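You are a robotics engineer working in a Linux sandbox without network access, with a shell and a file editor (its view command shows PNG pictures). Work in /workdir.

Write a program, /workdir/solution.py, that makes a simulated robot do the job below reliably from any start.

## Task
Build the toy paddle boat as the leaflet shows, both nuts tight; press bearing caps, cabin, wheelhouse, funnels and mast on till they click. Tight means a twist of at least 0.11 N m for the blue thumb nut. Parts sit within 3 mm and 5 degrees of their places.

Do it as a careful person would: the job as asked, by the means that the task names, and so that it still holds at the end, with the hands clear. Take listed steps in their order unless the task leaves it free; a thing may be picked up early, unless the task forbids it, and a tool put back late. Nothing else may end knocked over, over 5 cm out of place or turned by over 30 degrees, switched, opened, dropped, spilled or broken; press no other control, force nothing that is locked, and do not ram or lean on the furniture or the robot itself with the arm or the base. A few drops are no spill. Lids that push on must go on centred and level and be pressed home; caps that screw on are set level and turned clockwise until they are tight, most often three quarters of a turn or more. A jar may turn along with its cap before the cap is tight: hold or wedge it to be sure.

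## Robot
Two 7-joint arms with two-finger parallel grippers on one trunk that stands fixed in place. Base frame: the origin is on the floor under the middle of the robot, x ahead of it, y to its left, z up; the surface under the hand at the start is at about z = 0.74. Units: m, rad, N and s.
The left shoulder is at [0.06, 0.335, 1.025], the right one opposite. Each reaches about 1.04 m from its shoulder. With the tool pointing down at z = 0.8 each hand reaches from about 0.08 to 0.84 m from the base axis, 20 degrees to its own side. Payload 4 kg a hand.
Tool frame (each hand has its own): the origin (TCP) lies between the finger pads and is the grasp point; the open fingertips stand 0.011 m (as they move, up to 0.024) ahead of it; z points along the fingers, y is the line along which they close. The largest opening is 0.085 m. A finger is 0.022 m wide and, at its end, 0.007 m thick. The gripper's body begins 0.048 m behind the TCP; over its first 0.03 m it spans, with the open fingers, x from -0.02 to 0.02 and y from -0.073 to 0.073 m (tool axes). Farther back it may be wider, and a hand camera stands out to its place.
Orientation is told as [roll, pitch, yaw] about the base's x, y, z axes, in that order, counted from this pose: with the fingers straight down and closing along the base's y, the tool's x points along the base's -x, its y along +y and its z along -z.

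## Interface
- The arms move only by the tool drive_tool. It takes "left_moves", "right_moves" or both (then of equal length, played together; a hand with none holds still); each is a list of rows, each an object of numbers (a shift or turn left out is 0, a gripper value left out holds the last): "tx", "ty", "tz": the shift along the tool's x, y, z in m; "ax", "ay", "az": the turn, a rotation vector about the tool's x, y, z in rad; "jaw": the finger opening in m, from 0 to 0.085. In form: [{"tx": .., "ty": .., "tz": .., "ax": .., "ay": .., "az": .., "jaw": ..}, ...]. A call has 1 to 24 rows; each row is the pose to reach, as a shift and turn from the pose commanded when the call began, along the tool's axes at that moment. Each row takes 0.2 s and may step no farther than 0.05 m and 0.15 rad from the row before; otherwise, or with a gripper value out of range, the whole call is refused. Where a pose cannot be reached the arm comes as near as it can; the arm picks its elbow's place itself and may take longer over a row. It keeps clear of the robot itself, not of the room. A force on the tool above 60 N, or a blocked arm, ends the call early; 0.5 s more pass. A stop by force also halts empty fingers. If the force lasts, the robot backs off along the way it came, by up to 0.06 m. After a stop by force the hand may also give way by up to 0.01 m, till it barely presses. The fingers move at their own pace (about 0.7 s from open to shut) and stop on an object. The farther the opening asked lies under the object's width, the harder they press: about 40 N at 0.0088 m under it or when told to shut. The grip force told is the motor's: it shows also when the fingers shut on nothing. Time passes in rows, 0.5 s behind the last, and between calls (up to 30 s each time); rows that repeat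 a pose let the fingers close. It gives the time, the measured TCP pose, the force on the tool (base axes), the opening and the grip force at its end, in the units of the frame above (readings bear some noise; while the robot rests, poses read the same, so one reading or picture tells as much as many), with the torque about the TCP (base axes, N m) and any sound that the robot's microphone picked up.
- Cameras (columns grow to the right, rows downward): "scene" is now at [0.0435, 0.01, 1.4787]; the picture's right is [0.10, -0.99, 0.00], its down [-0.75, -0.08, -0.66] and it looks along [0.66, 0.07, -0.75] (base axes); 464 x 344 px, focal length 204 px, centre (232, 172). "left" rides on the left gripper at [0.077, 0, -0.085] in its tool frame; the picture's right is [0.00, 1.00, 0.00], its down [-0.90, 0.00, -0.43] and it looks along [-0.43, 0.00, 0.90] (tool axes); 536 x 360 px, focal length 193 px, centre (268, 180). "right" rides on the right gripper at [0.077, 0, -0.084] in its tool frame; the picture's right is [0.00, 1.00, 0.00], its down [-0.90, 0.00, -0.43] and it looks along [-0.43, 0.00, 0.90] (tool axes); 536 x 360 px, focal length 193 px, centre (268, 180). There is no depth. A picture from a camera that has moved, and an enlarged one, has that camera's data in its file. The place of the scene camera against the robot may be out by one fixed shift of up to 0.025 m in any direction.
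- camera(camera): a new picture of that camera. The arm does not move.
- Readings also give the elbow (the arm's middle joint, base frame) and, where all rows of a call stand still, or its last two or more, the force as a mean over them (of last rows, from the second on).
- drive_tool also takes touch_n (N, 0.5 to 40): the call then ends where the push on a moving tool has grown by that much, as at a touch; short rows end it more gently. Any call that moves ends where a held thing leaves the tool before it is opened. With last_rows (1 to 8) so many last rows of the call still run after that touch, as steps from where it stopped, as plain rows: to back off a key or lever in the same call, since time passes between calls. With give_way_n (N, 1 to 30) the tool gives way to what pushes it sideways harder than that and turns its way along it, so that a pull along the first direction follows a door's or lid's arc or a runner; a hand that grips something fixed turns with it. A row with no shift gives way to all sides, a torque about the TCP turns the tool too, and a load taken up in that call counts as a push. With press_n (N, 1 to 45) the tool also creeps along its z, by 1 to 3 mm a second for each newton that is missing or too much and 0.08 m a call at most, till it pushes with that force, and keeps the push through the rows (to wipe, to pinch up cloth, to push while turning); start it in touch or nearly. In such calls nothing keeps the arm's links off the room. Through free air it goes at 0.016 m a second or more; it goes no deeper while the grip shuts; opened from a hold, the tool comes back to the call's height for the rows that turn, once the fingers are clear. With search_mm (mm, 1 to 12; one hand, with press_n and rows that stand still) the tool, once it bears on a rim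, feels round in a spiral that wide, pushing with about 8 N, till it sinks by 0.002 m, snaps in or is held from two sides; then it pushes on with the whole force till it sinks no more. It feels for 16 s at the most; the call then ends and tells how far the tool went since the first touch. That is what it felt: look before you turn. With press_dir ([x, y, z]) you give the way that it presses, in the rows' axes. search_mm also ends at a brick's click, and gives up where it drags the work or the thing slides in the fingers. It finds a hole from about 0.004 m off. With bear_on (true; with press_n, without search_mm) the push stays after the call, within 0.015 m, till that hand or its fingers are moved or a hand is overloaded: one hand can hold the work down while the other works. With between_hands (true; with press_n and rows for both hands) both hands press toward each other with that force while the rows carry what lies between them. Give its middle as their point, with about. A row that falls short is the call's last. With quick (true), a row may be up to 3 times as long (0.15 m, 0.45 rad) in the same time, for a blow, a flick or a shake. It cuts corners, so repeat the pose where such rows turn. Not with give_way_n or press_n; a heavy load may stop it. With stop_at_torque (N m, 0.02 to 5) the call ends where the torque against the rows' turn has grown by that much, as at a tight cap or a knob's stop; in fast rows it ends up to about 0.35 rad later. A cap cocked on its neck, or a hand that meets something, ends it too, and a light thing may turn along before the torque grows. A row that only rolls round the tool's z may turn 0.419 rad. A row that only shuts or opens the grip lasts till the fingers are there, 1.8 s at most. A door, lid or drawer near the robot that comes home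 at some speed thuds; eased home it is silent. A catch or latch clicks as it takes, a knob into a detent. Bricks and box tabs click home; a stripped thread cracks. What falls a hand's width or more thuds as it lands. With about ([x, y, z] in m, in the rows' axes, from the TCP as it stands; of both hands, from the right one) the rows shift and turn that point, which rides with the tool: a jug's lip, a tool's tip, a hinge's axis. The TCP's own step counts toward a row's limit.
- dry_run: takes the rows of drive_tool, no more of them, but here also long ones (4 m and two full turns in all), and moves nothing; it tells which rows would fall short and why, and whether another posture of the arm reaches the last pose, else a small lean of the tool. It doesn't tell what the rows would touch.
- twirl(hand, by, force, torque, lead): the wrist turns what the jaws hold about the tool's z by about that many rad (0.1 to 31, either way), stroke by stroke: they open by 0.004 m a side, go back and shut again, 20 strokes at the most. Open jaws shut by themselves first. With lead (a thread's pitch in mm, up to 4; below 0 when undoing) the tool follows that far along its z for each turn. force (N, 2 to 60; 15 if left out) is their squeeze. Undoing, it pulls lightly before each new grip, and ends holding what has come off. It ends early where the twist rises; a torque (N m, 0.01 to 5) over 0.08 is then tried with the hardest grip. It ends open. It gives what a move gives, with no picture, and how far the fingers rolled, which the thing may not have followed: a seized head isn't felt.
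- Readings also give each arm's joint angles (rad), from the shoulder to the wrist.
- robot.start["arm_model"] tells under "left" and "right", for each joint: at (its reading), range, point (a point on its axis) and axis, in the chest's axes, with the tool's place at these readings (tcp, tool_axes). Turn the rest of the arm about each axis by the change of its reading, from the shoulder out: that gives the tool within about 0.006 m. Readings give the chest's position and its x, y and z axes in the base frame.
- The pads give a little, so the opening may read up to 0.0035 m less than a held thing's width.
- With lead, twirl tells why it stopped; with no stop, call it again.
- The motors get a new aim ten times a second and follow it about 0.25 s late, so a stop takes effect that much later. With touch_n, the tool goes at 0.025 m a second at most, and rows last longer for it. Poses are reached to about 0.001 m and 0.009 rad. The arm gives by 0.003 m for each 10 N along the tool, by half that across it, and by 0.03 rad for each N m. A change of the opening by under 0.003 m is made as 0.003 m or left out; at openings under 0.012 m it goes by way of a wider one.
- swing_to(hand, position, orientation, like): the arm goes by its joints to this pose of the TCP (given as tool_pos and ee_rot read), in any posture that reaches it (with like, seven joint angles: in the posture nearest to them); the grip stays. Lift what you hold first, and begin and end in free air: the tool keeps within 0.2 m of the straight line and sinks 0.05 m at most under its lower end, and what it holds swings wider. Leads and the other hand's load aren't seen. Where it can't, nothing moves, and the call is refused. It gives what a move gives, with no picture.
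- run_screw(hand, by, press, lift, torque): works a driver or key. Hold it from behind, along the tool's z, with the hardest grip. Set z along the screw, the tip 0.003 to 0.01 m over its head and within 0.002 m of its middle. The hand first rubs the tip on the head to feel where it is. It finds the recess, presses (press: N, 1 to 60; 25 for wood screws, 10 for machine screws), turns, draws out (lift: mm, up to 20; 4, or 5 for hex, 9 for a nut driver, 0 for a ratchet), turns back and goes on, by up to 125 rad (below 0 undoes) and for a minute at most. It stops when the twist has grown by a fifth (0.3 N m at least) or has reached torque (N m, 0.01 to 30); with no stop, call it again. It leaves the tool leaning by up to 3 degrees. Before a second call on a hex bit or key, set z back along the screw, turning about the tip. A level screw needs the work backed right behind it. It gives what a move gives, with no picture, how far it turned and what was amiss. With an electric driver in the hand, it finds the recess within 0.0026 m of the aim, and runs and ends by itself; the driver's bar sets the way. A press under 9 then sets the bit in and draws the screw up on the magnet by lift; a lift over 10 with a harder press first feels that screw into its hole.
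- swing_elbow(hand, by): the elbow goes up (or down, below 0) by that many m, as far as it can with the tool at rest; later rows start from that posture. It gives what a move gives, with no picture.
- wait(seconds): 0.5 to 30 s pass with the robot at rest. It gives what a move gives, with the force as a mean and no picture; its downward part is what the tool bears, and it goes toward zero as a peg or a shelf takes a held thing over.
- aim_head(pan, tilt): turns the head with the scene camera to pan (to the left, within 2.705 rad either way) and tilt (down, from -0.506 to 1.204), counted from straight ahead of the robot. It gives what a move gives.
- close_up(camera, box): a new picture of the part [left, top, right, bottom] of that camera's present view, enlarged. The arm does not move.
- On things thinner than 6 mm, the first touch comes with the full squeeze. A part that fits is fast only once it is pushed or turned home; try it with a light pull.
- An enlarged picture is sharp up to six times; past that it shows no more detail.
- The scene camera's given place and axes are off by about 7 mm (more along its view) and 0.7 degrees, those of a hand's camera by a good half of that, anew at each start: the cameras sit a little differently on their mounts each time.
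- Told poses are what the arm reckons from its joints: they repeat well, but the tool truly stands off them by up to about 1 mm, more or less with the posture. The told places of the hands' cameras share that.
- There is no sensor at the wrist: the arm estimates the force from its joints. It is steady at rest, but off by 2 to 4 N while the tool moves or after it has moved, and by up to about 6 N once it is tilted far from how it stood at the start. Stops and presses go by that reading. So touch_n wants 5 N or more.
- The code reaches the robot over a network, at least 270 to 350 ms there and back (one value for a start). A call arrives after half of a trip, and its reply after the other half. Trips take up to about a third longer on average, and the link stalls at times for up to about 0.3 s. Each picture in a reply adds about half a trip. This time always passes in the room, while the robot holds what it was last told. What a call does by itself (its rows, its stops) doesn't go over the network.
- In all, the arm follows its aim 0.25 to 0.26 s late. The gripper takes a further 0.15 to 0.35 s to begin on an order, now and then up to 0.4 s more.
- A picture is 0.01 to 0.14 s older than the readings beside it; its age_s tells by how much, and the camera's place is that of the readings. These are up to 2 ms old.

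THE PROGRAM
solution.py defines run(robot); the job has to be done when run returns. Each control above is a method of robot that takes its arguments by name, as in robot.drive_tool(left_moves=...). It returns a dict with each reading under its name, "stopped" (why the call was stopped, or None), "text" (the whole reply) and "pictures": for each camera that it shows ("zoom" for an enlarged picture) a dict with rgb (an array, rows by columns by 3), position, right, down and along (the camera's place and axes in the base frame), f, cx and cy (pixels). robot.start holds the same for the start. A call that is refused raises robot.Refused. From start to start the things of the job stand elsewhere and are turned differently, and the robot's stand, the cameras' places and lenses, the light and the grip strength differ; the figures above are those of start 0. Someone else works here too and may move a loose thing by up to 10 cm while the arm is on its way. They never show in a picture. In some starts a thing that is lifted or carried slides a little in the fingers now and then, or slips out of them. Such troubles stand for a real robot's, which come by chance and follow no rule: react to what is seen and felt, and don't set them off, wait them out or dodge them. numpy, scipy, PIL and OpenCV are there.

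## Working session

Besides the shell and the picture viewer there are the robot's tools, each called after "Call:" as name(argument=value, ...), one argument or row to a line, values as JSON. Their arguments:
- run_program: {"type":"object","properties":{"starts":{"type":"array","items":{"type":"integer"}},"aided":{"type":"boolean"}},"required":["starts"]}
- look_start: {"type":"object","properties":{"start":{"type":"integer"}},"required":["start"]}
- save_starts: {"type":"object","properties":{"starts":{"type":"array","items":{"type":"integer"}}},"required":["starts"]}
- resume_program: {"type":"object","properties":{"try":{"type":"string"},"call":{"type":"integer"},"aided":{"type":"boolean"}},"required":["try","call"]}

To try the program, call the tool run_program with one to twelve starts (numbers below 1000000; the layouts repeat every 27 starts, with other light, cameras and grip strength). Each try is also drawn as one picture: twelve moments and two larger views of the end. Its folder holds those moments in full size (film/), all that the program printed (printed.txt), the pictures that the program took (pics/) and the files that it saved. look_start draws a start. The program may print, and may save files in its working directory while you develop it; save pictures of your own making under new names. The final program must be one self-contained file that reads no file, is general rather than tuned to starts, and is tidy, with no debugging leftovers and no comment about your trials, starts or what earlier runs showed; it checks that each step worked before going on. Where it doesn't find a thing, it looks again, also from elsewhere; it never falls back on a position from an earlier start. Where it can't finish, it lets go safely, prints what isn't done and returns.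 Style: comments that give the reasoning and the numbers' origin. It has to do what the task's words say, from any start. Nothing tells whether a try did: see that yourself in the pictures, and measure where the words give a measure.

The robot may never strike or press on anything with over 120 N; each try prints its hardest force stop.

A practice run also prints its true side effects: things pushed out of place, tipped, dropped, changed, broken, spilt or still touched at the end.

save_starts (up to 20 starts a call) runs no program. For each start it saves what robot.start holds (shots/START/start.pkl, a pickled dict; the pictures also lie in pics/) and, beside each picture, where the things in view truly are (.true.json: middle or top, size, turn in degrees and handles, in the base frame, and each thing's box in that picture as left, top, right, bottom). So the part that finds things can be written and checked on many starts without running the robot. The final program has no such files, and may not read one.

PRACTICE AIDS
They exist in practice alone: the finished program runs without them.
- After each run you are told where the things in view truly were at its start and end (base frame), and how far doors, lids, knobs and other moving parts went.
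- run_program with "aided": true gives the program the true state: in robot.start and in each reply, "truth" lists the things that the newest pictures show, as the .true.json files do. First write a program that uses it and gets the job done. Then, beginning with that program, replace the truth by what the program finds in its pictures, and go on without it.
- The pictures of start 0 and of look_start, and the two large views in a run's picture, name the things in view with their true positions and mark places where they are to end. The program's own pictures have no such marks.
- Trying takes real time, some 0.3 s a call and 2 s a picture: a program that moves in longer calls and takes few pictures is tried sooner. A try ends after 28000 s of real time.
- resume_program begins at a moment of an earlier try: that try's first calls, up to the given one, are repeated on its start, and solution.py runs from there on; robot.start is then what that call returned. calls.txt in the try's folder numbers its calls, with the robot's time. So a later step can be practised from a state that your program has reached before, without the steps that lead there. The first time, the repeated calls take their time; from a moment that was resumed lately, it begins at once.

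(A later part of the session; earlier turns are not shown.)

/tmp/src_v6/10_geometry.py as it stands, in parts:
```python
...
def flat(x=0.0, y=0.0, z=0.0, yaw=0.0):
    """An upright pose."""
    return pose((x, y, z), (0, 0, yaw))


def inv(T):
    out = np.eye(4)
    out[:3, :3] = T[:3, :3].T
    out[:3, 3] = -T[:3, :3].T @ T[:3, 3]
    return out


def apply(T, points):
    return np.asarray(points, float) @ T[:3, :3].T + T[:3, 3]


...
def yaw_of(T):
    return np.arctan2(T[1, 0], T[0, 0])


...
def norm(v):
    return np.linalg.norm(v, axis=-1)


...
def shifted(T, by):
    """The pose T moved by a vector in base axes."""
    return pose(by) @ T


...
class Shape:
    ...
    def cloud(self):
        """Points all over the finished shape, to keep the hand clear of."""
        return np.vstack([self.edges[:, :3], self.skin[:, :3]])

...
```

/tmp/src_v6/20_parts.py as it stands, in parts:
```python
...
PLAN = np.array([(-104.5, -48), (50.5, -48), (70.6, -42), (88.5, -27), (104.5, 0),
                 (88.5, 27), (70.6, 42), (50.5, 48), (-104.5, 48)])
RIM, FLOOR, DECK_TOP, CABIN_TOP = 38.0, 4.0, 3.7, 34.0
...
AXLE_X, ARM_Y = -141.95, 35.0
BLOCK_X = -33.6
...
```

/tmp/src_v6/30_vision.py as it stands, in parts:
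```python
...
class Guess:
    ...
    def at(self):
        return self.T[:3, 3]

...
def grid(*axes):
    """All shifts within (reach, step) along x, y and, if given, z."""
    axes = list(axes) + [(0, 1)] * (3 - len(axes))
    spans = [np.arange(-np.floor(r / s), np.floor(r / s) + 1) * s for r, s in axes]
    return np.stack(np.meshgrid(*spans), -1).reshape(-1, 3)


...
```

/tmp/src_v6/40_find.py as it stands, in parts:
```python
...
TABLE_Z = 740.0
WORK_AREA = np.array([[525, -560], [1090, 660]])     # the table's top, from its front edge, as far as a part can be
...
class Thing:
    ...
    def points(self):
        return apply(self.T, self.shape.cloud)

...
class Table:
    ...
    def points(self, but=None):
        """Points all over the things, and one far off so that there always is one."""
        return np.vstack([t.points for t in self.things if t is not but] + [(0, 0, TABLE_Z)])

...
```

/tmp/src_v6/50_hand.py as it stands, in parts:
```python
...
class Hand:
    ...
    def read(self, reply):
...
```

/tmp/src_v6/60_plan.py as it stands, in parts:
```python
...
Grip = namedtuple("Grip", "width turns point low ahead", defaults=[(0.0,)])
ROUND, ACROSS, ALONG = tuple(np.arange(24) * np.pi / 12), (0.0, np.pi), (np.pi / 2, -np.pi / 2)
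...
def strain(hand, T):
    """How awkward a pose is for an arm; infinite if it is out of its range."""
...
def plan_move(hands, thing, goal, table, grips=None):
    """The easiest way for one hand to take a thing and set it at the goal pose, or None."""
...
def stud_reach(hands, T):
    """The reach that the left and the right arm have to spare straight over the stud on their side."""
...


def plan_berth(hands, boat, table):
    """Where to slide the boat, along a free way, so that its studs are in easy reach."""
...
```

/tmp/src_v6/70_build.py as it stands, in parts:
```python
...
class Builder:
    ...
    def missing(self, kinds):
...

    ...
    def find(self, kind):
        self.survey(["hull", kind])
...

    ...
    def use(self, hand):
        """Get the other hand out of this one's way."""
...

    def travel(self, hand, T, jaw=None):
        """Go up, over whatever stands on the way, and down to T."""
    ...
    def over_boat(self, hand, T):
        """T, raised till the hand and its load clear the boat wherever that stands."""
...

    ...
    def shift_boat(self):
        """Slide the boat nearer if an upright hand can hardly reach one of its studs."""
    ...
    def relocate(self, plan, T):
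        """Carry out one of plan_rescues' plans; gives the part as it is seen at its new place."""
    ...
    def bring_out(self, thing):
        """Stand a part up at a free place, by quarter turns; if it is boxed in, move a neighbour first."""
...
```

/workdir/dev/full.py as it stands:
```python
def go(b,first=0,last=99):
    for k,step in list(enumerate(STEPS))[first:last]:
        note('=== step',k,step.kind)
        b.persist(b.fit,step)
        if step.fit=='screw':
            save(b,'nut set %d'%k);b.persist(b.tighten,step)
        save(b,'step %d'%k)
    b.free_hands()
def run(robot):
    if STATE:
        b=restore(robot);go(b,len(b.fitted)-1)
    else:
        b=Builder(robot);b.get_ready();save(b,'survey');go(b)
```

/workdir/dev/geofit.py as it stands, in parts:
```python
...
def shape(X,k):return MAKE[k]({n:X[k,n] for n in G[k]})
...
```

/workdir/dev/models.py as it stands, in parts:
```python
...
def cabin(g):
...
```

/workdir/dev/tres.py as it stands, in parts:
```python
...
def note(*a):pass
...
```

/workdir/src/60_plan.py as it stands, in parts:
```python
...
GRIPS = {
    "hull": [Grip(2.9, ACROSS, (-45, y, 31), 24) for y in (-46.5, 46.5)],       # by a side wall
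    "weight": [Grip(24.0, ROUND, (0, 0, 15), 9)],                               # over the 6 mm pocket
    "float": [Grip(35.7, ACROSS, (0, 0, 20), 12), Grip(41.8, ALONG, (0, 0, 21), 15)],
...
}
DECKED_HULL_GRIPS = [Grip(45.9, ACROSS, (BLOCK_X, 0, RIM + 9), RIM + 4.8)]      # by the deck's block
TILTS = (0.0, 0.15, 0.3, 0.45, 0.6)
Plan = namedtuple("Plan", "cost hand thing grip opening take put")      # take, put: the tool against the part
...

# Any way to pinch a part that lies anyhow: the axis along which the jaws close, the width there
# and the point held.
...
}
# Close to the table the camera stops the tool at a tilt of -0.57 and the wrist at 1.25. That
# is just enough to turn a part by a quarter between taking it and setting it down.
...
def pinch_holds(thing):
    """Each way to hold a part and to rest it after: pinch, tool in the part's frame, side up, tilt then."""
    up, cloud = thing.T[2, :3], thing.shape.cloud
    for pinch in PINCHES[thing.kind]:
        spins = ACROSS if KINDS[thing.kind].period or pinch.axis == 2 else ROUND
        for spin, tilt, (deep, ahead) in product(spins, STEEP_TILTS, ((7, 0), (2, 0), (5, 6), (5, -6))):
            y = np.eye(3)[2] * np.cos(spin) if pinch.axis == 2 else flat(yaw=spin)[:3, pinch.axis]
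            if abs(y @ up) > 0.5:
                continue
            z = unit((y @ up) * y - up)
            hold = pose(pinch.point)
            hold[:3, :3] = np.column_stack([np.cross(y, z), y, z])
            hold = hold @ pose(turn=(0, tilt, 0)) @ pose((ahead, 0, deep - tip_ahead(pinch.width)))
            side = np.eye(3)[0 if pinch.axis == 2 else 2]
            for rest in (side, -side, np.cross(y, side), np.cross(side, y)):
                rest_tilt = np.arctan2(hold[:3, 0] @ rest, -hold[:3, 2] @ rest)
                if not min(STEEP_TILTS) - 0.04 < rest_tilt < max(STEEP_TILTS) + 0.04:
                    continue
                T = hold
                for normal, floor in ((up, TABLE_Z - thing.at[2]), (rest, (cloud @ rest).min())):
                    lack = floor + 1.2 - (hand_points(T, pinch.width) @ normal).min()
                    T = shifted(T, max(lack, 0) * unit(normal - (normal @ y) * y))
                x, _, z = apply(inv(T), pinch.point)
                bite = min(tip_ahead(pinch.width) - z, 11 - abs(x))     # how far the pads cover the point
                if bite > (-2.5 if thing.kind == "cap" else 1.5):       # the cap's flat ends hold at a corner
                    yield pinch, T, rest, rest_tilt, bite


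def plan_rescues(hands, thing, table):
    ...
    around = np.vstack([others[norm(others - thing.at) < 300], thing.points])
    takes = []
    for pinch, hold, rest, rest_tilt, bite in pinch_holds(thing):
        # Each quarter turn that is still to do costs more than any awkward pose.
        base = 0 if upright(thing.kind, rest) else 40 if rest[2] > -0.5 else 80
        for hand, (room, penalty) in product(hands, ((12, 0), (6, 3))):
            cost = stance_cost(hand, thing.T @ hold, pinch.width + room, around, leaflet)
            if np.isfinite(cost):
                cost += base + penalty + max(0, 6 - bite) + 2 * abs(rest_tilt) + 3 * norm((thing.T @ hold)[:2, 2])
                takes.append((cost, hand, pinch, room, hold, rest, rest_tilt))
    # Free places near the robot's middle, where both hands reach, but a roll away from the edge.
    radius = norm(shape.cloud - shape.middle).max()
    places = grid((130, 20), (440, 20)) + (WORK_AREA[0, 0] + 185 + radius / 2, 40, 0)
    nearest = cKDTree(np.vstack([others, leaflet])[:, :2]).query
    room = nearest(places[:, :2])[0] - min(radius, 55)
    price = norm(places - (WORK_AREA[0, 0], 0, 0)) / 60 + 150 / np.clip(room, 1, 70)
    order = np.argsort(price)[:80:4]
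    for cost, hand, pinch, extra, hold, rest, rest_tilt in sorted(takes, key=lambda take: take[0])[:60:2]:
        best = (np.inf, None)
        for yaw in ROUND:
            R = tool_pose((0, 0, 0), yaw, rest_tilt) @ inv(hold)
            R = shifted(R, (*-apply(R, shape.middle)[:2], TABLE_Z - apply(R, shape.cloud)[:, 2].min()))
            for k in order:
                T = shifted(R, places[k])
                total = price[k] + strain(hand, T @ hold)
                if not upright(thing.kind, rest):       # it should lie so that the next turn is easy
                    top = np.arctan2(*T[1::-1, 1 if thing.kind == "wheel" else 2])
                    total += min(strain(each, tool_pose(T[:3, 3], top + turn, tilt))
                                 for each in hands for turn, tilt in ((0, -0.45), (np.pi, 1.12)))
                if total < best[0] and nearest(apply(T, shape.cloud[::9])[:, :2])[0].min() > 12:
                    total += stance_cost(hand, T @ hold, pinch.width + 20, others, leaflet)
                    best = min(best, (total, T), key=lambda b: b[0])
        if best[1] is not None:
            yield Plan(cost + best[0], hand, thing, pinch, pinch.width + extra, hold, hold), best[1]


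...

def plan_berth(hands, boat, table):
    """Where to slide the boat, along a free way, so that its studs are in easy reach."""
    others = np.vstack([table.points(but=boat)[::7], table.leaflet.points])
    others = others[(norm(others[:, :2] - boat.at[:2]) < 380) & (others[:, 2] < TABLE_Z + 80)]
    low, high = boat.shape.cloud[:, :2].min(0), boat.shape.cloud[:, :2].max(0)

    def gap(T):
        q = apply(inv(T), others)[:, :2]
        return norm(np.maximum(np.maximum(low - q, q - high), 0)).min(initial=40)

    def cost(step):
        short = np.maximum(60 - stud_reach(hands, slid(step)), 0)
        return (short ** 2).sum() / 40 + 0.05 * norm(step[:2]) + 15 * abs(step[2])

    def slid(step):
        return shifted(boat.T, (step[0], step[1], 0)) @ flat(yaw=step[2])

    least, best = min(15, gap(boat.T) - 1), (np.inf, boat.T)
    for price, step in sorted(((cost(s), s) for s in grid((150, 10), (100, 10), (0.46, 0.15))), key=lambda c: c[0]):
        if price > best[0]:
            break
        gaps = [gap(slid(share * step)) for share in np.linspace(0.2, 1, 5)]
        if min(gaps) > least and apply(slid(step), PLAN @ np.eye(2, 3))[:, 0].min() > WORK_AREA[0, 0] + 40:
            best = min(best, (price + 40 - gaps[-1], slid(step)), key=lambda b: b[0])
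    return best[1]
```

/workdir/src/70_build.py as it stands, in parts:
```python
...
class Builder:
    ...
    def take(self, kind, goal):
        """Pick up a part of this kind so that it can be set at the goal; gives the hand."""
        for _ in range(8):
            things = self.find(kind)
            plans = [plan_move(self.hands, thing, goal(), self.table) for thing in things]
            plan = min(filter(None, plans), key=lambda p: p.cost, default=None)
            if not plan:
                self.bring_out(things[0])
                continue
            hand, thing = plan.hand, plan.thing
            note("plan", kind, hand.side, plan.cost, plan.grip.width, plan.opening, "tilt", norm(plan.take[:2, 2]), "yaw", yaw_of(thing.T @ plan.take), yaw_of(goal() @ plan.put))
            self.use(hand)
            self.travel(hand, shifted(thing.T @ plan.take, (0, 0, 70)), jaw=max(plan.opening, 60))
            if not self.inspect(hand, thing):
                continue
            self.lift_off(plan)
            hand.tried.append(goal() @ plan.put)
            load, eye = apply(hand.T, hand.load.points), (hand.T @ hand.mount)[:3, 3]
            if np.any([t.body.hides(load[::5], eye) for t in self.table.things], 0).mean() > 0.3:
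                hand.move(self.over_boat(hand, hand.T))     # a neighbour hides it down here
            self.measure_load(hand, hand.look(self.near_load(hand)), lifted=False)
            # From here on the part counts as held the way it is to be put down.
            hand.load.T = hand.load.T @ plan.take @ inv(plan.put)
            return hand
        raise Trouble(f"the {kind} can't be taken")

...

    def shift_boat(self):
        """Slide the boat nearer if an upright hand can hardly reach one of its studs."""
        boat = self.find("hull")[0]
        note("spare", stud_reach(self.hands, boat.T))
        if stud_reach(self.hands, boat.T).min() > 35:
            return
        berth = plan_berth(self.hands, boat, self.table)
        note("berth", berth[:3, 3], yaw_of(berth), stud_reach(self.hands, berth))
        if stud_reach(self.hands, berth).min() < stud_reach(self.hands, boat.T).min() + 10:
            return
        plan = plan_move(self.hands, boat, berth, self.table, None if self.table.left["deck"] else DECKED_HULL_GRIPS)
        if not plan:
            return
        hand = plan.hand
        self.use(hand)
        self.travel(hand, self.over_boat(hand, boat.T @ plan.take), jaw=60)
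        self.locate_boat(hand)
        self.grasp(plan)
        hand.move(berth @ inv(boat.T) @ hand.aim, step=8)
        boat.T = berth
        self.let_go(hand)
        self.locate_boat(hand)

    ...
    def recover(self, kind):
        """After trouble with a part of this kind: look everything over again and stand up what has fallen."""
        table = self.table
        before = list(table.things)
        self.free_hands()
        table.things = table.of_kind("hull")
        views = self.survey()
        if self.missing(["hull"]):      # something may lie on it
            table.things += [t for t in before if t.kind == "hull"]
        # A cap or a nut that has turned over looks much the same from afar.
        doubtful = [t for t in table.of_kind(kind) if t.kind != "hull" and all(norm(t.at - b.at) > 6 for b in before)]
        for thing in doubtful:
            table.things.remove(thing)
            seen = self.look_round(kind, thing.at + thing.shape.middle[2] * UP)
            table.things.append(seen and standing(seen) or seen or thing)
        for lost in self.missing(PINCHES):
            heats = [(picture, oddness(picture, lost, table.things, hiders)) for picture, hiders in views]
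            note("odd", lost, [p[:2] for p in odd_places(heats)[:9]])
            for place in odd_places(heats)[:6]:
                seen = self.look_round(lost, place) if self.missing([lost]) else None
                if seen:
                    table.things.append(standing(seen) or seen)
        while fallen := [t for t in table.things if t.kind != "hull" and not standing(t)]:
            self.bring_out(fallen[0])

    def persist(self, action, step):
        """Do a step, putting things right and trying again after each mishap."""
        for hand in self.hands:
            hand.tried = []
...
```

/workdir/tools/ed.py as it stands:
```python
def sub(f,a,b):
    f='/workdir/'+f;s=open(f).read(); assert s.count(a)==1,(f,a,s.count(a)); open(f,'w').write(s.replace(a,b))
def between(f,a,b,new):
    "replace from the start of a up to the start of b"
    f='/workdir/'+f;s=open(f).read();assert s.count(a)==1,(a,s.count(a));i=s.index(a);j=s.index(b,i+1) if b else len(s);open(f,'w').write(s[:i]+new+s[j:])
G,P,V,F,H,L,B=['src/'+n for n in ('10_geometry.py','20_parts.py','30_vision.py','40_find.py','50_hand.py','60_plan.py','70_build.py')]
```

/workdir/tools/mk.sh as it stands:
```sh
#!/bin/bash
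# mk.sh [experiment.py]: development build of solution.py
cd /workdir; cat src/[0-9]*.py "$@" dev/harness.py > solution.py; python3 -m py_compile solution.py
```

```bash
cd /workdir; export OMP_NUM_THREADS=1; python3 - <<'E'
exec(open('tools/ed.py').read())
# --- grips for sliding the boat
sub(L,'''    "hull": [Grip(2.9, ACROSS, (-45, y, 31), 24) for y in (-46.5, 46.5)],       # by a side wall
''','')
sub(L,'''DECKED_HULL_GRIPS = [Grip(45.9, ACROSS, (BLOCK_X, 0, RIM + 9), RIM + 4.8)]      # by the deck's block
''','''# To slide the boat, by how far it is built: a side wall, the deck's block or the cabin.
BOAT_GRIPS = {
    "hull": [Grip(2.9, ACROSS, (-45, y, 31), 24) for y in (-46.5, 46.5)],
    "deck": [Grip(45.9, ACROSS, (BLOCK_X, 0, RIM + 9), RIM + 4.8)],
    "cabin": [Grip(51.9, ACROSS, (BLOCK_X, 0, RIM + 31), RIM + 24)],
}
''')
# --- pinches with slack
between(L,'# Any way to pinch a part','# Close to the table the camera','''# Any way to pinch a part that lies anyhow: the axis along which the jaws close, the width there,
# the point held, and how far along each axis that point may be moved off.
Pinch = namedtuple("Pinch", "axis width point slack", defaults=[(0, 0, 0)])
PINCHES = {
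    "weight": [Pinch(1, 24.0, (0, 0, 10), (0, 0, 6)), Pinch(2, 20.0, (0, 0, 10))],
    "float": [Pinch(axis, width, (0, 0, 14), (14, 11, 8)) for axis, width in enumerate((41.8, 35.7, 27.6))],
    "wheel": [Pinch(1, 48.4, (0, 0, 48))] + [Pinch(0, 53.8, (0, y, 26.6)) for y in (-22, 22)],
    "cap": [Pinch(axis, width, (0, 0, 6), (9, 0, 0)) for axis, width in enumerate((29.8, 11.8, 11.8))],
    "deck": [Pinch(0, 61.9, (BLOCK_X, 0, 9)), Pinch(1, 45.9, (BLOCK_X, 0, 9))],
    "nut": [Pinch(1, 21.6, (0, 0, 9)), Pinch(2, 18.0, (0, 0, 9))],
    "purple sailor": [Pinch(1, 17.4, (0, 0, 13)), Pinch(2, 35.5, (0, 0, 17.7))],
    "green sailor": [Pinch(1, 17.4, (0, 0, 13)), Pinch(2, 35.5, (0, 0, 17.7))],
    "ring": [Pinch(1, 34.0, (0, 0, 5)), Pinch(2, 9.9, (0, 0, 5))],
    "cabin": [Pinch(axis, width, (0, 0, 19), (24, 17, 9)) for axis, width in enumerate((67.9, 51.9))],
    "wheelhouse": [Pinch(axis, width, (1, 0, 24), (9, 12, 0)) for axis, width in enumerate((31.9, 37.9))],
    "funnel": [Pinch(1, 18.8, (0, 0, 15), (0, 0, 10)), Pinch(1, 20.8, (0, 0, 33)), Pinch(2, 37.9, (0, 0, 19))],
    "mast": [Pinch(1, 7.7, (0, 0, 25.5)), Pinch(1, 18.2, (0, 0, 6))],
}
''')
sub(L,'''    for pinch in PINCHES[thing.kind]:
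        spins''','''    # Among other things, a part may be within reach only near its upper end.
    rises = [np.multiply(p.slack, np.clip(2 * up, -1, 1)) * (np.arange(3) != p.axis) for p in PINCHES[thing.kind]]
    higher = [p._replace(point=p.point + rise) for p, rise in zip(PINCHES[thing.kind], rises) if norm(rise) > 3]
    for pinch in PINCHES[thing.kind] + higher:
        spins''')
sub(L,'''                cost += base + penalty + max(0, 6 - bite) + 2 * abs(rest_tilt) + 3 * norm((thing.T @ hold)[:2, 2])
''','''                cost += base + penalty + max(0, 6 - bite) + norm(pinch.point - shape.middle) / 4
                cost += 2 * abs(rest_tilt) + 3 * norm((thing.T @ hold)[:2, 2])
''')
sub(L,'''                total = price[k] + strain(hand, T @ hold)
''','''                total = price[k] + strain(hand, T @ hold)
                if thing.kind == "wheel":               # if it rolls, then along the table's edge
                    total += 10 * abs(T[1, 1])
''')
between(L,'def plan_berth',None,'''def plan_berth(hands, boat, table, leave):
    """Where to slide the boat, along a free way, so that its studs are in easy reach and it is off these points."""
    others = np.vstack([table.points(but=boat)[::7], table.leaflet.points])
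    others = others[(norm(others[:, :2] - boat.at[:2]) < 380) & (others[:, 2] < TABLE_Z + 80)]
    low, high = boat.shape.cloud[:, :2].min(0), boat.shape.cloud[:, :2].max(0)

    def slid(step):
        return shifted(boat.T, (step[0], step[1], 0)) @ flat(yaw=step[2])

    def gaps(step, points):
        q = apply(inv(slid(step)), points)[:, :2]
        return norm(np.maximum(np.maximum(low - q, q - high), 0))

    def cost(step):
        short = np.maximum(60 - stud_reach(hands, slid(step)), 0)
        near = 40 - gaps(step, leave).min(initial=40)
        return (short ** 2).sum() / 40 + 3 * near + 0.05 * norm(step[:2]) + 15 * abs(step[2])

    least, best = np.minimum(15, gaps(np.zeros(3), others) - 1), (np.inf, boat.T)
    for price, step in sorted(((cost(s), s) for s in grid((150, 10), (100, 10), (0.46, 0.15))), key=lambda c: c[0]):
        if price > best[0]:
            break
        way = np.array([gaps(share * step, others) for share in np.linspace(0.2, 1, 5)])
        if (way > least).all() and apply(slid(step), PLAN @ np.eye(2, 3))[:, 0].min() > WORK_AREA[0, 0] + 20:
            best = min(best, (price + 40 - way[-1].min(initial=40), slid(step)), key=lambda b: b[0])
    return best[1]
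''')
between(B,'    def shift_boat(self):','        hand = plan.hand\n        self.use(hand)\n        self.travel(hand, self.over_boat(hand, boat.T','''    def shift_boat(self, leave=np.zeros((0, 3))):
        """Slide the boat off these points, or else nearer if an upright hand can hardly reach a stud."""
        boat = self.find("hull")[0]
        reach = stud_reach(self.hands, boat.T).min()
        note("spare", stud_reach(self.hands, boat.T))
        if reach > 35 and not len(leave):
            return
        berth = plan_berth(self.hands, boat, self.table, leave)
        note("berth", berth[:3, 3], yaw_of(berth), stud_reach(self.hands, berth))
        gain = norm(berth[:3, 3] - boat.at) if len(leave) else stud_reach(self.hands, berth).min() - reach
        grips = [BOAT_GRIPS[kind] for kind, _ in self.fitted if kind in BOAT_GRIPS][-1]
        plan = plan_move(self.hands, boat, berth, self.table, grips) if gain > 10 else None
        if not plan:
            return
''')
sub(B,'''            if not plan:
                break
            moved = self.relocate(plan, T)''','''            if not plan:
                if thing.points[:, 2].min() < TABLE_Z + 1:      # the boat may be what is in the way
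                    self.shift_boat(leave=thing.points[::20])
                break
            moved = self.relocate(plan, T)''')
sub(B,'''            self.bring_out(fallen[0])

''','''            self.bring_out(fallen[0])
        if self.missing([kind]):        # the one place that no camera sees is under the stern
            self.shift_boat(leave=apply(self.boat.T, grid((25, 25), (40, 40)) + (AXLE_X, 0, 0)))

''')
E
grep -n 'GRIPS\["hull"\]\|DECKED\|plan_berth' -r src dev/*.py | head; python3 dev/tres.py 1 float cabin wheel funnel cap weight wheelhouse; cat dev/tplan.py | head -40
```

```text
src/60_plan.py:215:def plan_berth(hands, boat, table, leave):
src/70_build.py:331:        berth = plan_berth(self.hands, boat, self.table, leave)
dev/tplan.py:11:    t=time.time();berth=plan_berth(hands,b.boat,tb)
float         0 (597,364) gap 12: [l20 ax0 -0.45/-1.2>1.12/1.0 (605,-100)] UP 2s
float         1 (670,279) gap 28: [l20 ax1 -0.55/2.2>1.02/1.0 (605,-100)] UP 2s
float         2 (567,227) gap 94: UP 0s
cabin         0 (645,251) gap 50: [l18 ax0 -0.55/2.3>1.02/1.0 (613,-160)] UP 1s
cabin         1 (594,-17) gap 37: [r19 ax1 -0.55/2.6>1.02/-1.6 (613,-160)] UP 2s
cabin         2 (628,225) gap 39: [l59 ax1 -0.55/-1.5>1.02/-0.9 (633,-138)] [r19 ax1 -0.55/-1.9>1.02/1.5 (613,-120)] UP 6s
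wheel         0 (726,296) gap 20: [l19 ax0 -0.55/1.6>0.45/0.6 (629,-100)] UP 1s
wheel         1 (581,298) gap 14: [r21 ax0 0.60/0.1>-0.40/2.7 (609,-60)] UP 1s
wheel         2 (561,152) gap 135: [l18 ax0 -0.55/2.1>0.45/0.3 (609,140)] UP 2s
funnel        0 (777,-102) gap 25: [l17 ax1 1.12/0.9>-0.45/-1.5 (600,0)] UP 3s
funnel        1 (769,374) gap 123: [l20 ax1 -0.45/-1.8>1.12/1.2 (600,-120)] UP 2s
funnel        2 (685,326) gap 126: [l60 ax1 -0.45/-1.5>1.12/0.9 (581,-260)] [r19 ax1 -0.30/-0.1>1.27/-1.0 (600,160)] UP 15s
cap           0 (566,171) gap 28: [l27 ax0 -0.30/2.9>1.27/1.1 (598,0)] UP 3s
cap           1 (623,237) gap 49: [l21 ax1 -0.45/-1.5>1.12/1.2 (598,-80)] UP 4s
cap           2 (576,277) gap 64: [l61 ax1 -0.45/-0.3>1.12/1.5 (595,94)] [l19 ax1 -0.55/1.4>1.02/1.5 (598,100)] UP 5s
weight        0 (657,-78) gap 7: [r52 ax2 0.00/0.8>0.00/0.3 (590,-72)] [r18 ax1 -0.45/1.9>1.12/-1.0 (597,140)] UP 10s
weight        1 (663,-295) gap 43: [r17 ax1 -0.45/-2.0>1.12/-1.2 (597,80)] UP 3s
weight        2 (669,-225) gap 3: UP 0s
wheelhouse    0 (785,142) gap 21: NONE 0s
wheelhouse    1 (818,-129) gap 130: [r66 ax1 1.02/1.1>1.02/-0.9 (586,280)] [l19 ax1 -0.30/0.1>1.27/1.0 (602,-160)] UP 2s
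wheelhouse    2 (627,234) gap 77: [l60 ax1 -0.30/0.7>1.27/-1.6 (608,196)] [l19 ax1 -0.55/-1.5>1.02/1.0 (664,-159)] UP 4s
exec(open('/workdir/dev/off.py').read())
def note(*a):pass
class R: pass
r=R();r.start=pickle.load(open('/workdir/shots/0/start.pkl','rb'))
hands=[Hand(r,'left'),Hand(r,'right')]
print([hands[0].spare_reach(pose((60+d,335,810),(np.pi,0,0))) for d in (660,700,730)])
for run in SURVEYS:
    o,oth=truths(run);P=pics(run)
    tb=Table(flat(930,50,740,0));tb.things=[Thing(k,SHAPES[k],T) for k,T in o]
    b=Builder.__new__(Builder);b.hands=hands;b.table=tb;b.fitted=[('hull',np.eye(4))]
    t=time.time();berth=plan_berth(hands,b.boat,tb)
    p=plan_move(hands,b.boat,berth,tb)
    print(run,b.boat.at[:2],round(yaw_of(b.boat.T),2),stud_reach(hands,b.boat.T),'->',berth[:2,3],round(yaw_of(berth),2),stud_reach(hands,berth),p and (p.hand.side,round(p.cost,1)),round(time.time()-t,1))
    if stud_reach(hands,b.boat.T).min()<35:b.boat.T=berth
    out=[]
    for st in STEPS:
        pl=[plan_move(hands,t,b.boat.T@b.place_of(st),tb) for t in tb.of_kind(st.kind)]
        p=min(filter(None,pl),key=lambda p:p.cost,default=None)
        out.append('%s:%s'%(st.kind[:5],'-' if not pl else 'NONE' if not p else '%s%.0f/%.1f'%(p.hand.side[0],p.cost,norm(p.take[:2,2]))))
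        if pl: tb.things.remove(p.thing if p else tb.of_kind(st.kind)[0])
        b.fitted.append((st.kind,b.place_of(st)));b.boat.shape=Shape().add(b.boat.shape).add(SHAPES[st.kind],b.place_of(st))
    print('    ',' '.join(out),round(time.time()-t,1))
```

```bash
cd /workdir; export OMP_NUM_THREADS=1; sed -i 's/berth=plan_berth(hands,b.boat,tb)/berth=plan_berth(hands,b.boat,tb,np.zeros((0,3)));lv=apply(b.boat.T,grid((25,25),(40,40))+(AXLE_X,0,0));b2=plan_berth(hands,b.boat,tb,lv);print("leave",(inv(b.boat.T)@b2)[:2,3],stud_reach(hands,b2))/; s/p=plan_move(hands,b.boat,berth,tb)/p=plan_move(hands,b.boat,berth,tb,BOAT_GRIPS["hull"])/' dev/tplan.py; python3 dev/tplan.py 2>&1 | cut -c1-260; tools/mk.sh dev/full.py
```

```text
[np.float64(67.99242460581104), np.float64(28.3745582645696), np.float64(-1.3659473794672294)]
leave [ -5.58 -92.03] [147.28  31.32]
011_start0 [735.58  60.57] -1.29 [ 50.5  -45.68] -> [655.58  30.57] -1.29 [116.14  38.32] ('left', np.float64(3.6)) 2.6
     weigh:l5/0.1 weigh:l3/0.0 float:l4/0.0 wheel:l4/0.0 cap:l4/0.0 cap:l4/0.0 deck:r7/0.4 nut:r4/0.1 nut:l7/0.3 purpl:l6/0.3 green:r6/0.0 ring:r4/0.1 cabin:l5/0.3 wheel:l5/0.3 funne:r6/0.4 funne:- mast:- 17.9
leave [ 43.68 -24.34] [87.49 52.67]
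012_start1 [698.81  41.88] -1.99 [20.74 16.29] -> [668.81  21.88] -1.54 [81.76 39.31] ('left', np.float64(4.3)) 5.0
     weigh:l5/0.1 weigh:l3/0.0 float:l4/0.0 wheel:l6/0.0 cap:l5/0.0 cap:l4/0.0 deck:r5/0.3 nut:r4/0.1 nut:r7/0.3 purpl:r8/0.3 green:r6/0.0 ring:r4/0.1 cabin:l6/0.4 wheel:l5/0.1 funne:r6/0.4 funne:r7/0.3 mast:- 21.2
leave [ 44.06 -67.52] [136.96  94.66]
012_start11 [685.94  32.28] -2.02 [26.86 32.79] -> [645.94  32.28] -2.02 [64.32 67.26] ('right', np.float64(4.7)) 1.4
     weigh:l4/0.1 weigh:l3/0.0 float:l4/0.0 wheel:l7/0.0 cap:l7/0.1 cap:l7/0.4 deck:r7/0.4 nut:r3/0.0 nut:r6/0.4 purpl:r6/0.1 green:r5/0.0 ring:r2/0.0 cabin:l9/0.4 wheel:l6/0.4 funne:r5/0.3 funne:- mast:- 13.0
leave [ 69.3  -72.09] [123.7   70.54]
012_start13 [715.65  54.7 ] -1.69 [ 34.69 -12.18] -> [655.65  24.7 ] -1.84 [68.84 58.43] ('left', np.float64(4.3)) 1.8
     weigh:l4/0.1 weigh:l3/0.0 float:l4/0.0 wheel:l6/0.0 cap:l6/0.1 cap:l4/0.0 deck:r6/0.3 nut:r3/0.1 nut:r6/0.3 purpl:r7/0.3 green:r5/0.0 ring:r3/0.0 cabin:l5/0.3 wheel:l6/0.3 funne:r5/0.3 funne:- mast:- 13.4
leave [ 83.14 -39.84] [ 89.6  117.03]
012_start16 [673.88  46.44] -1.83 [59.59 31.87] -> [653.88  26.44] -1.83 [71.99 58.86] ('left', np.float64(4.4)) 2.0
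     weigh:l4/0.1 weigh:l3/0.0 float:l5/0.0 wheel:l5/0.0 cap:l6/0.1 cap:l5/0.1 deck:r8/0.6 nut:r3/0.1 nut:r6/0.4 purpl:r7/0.3 green:r5/0.0 ring:r3/0.0 cabin:l5/0.3 wheel:l4/0.1 funne:r5/0.3 funne:r8/0.4 mast:- 14.2
leave [ 85.28 -11.28] [ 59.83 100.83]
012_start17 [681.09  60.72] -2.06 [36.85 23.63] -> [651.09  40.72] -2.06 [59.18 59.3 ] ('left', np.float64(4.5)) 0.8
     weigh:l4/0.1 weigh:l3/0.0 float:l4/0.0 wheel:l9/0.1 cap:l7/0.1 cap:l5/0.3 deck:r8/0.4 nut:r4/0.1 nut:r5/0.4 purpl:r6/0.1 green:r6/0.0 ring:r2/0.0 cabin:l8/0.4 wheel:l4/0.1 funne:r5/0.4 funne:- mast:- 11.1
leave [ 65.21 -15.73] [75.49 97.65]
012_start2 [663.81  38.2 ] -1.8 [69.62 43.65] -> [653.81  28.2 ] -1.8 [75.73 57.14] ('left', np.float64(4.3)) 2.3
     weigh:l4/0.1 weigh:l3/0.0 float:l5/0.0 wheel:l5/0.0 cap:l6/0.1 cap:l4/0.0 deck:r7/0.4 nut:r4/0.1 nut:r6/0.4 purpl:r7/0.3 green:r6/0.1 ring:r3/0.0 cabin:l5/0.3 wheel:l11/0.6 funne:r5/0.4 funne:l8/0.6 mast:- 14.3
leave [  31.93 -105.74] [112.    64.17]
012_start4 [735.7  51.5] -1.95 [ -8.5  -21.22] -> [645.7  61.5] -2.1 [66.69 53.79] ('right', np.float64(6.4)) 1.7
     weigh:l3/0.0 weigh:l3/0.0 float:l4/0.0 wheel:l5/0.0 cap:l7/0.1 cap:l4/0.0 deck:r9/0.4 nut:r3/0.1 nut:r5/0.4 purpl:r6/0.1 green:r6/0.1 ring:r2/0.0 cabin:l6/0.4 wheel:l4/0.1 funne:r6/0.4 funne:- mast:- 12.8
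leave [ 30.76 -71.79] [128.9   22.77]
012_start5 [711.48  63.5 ] -1.1 [ 87.53 -32.91] -> [611.48  63.5 ] -1.4 [160.12  62.89] ('left', np.float64(3.1)) 2.2
     weigh:l3/0.0 weigh:l3/0.0 float:l4/0.0 wheel:l4/0.0 cap:l4/0.0 cap:l5/0.1 deck:r5/0.3 nut:r4/0.1 nut:r6/0.3 purpl:r7/0.3 green:r5/0.0 ring:r3/0.0 cabin:l7/0.3 wheel:l8/0.6 funne:r5/0.3 funne:r6/0.3 mast:- 15.9
leave [-11.13 -79.22] [124.55  15.38]
012_start7 [747.83  32.77] -1.43 [ 20.03 -39.26] -> [687.83   2.77] -1.13 [86.73 16.52] ('left', np.float64(4.6)) 3.4
     weigh:r7/0.3 weigh:l5/0.1 float:l4/0.0 wheel:l3/0.0 cap:l4/0.0 cap:l4/0.0 deck:r5/0.3 nut:l4/0.3 nut:l3/0.0 purpl:l6/0.3 green:r7/0.3 ring:r6/0.3 cabin:l6/0.3 wheel:l7/0.4 funne:r6/0.3 funne:- mast:- 22.0
leave [ 18.95 -55.14] [133.29  41.02]
012_start9 [699.72  36.1 ] -1.36 [71.8  -0.43] -> [639.72  26.1 ] -1.36 [124.1   56.67] ('left', np.float64(3.2)) 2.1
     weigh:l4/0.1 weigh:l3/0.0 float:l3/0.0 wheel:l9/0.1 cap:l4/0.0 cap:l8/0.4 deck:r5/0.3 nut:r4/0.1 nut:r5/0.3 purpl:r7/0.3 green:r5/0.0 ring:r3/0.0 cabin:l7/0.4 wheel:l5/0.3 funne:r5/0.3 funne:- mast:- 15.2
```

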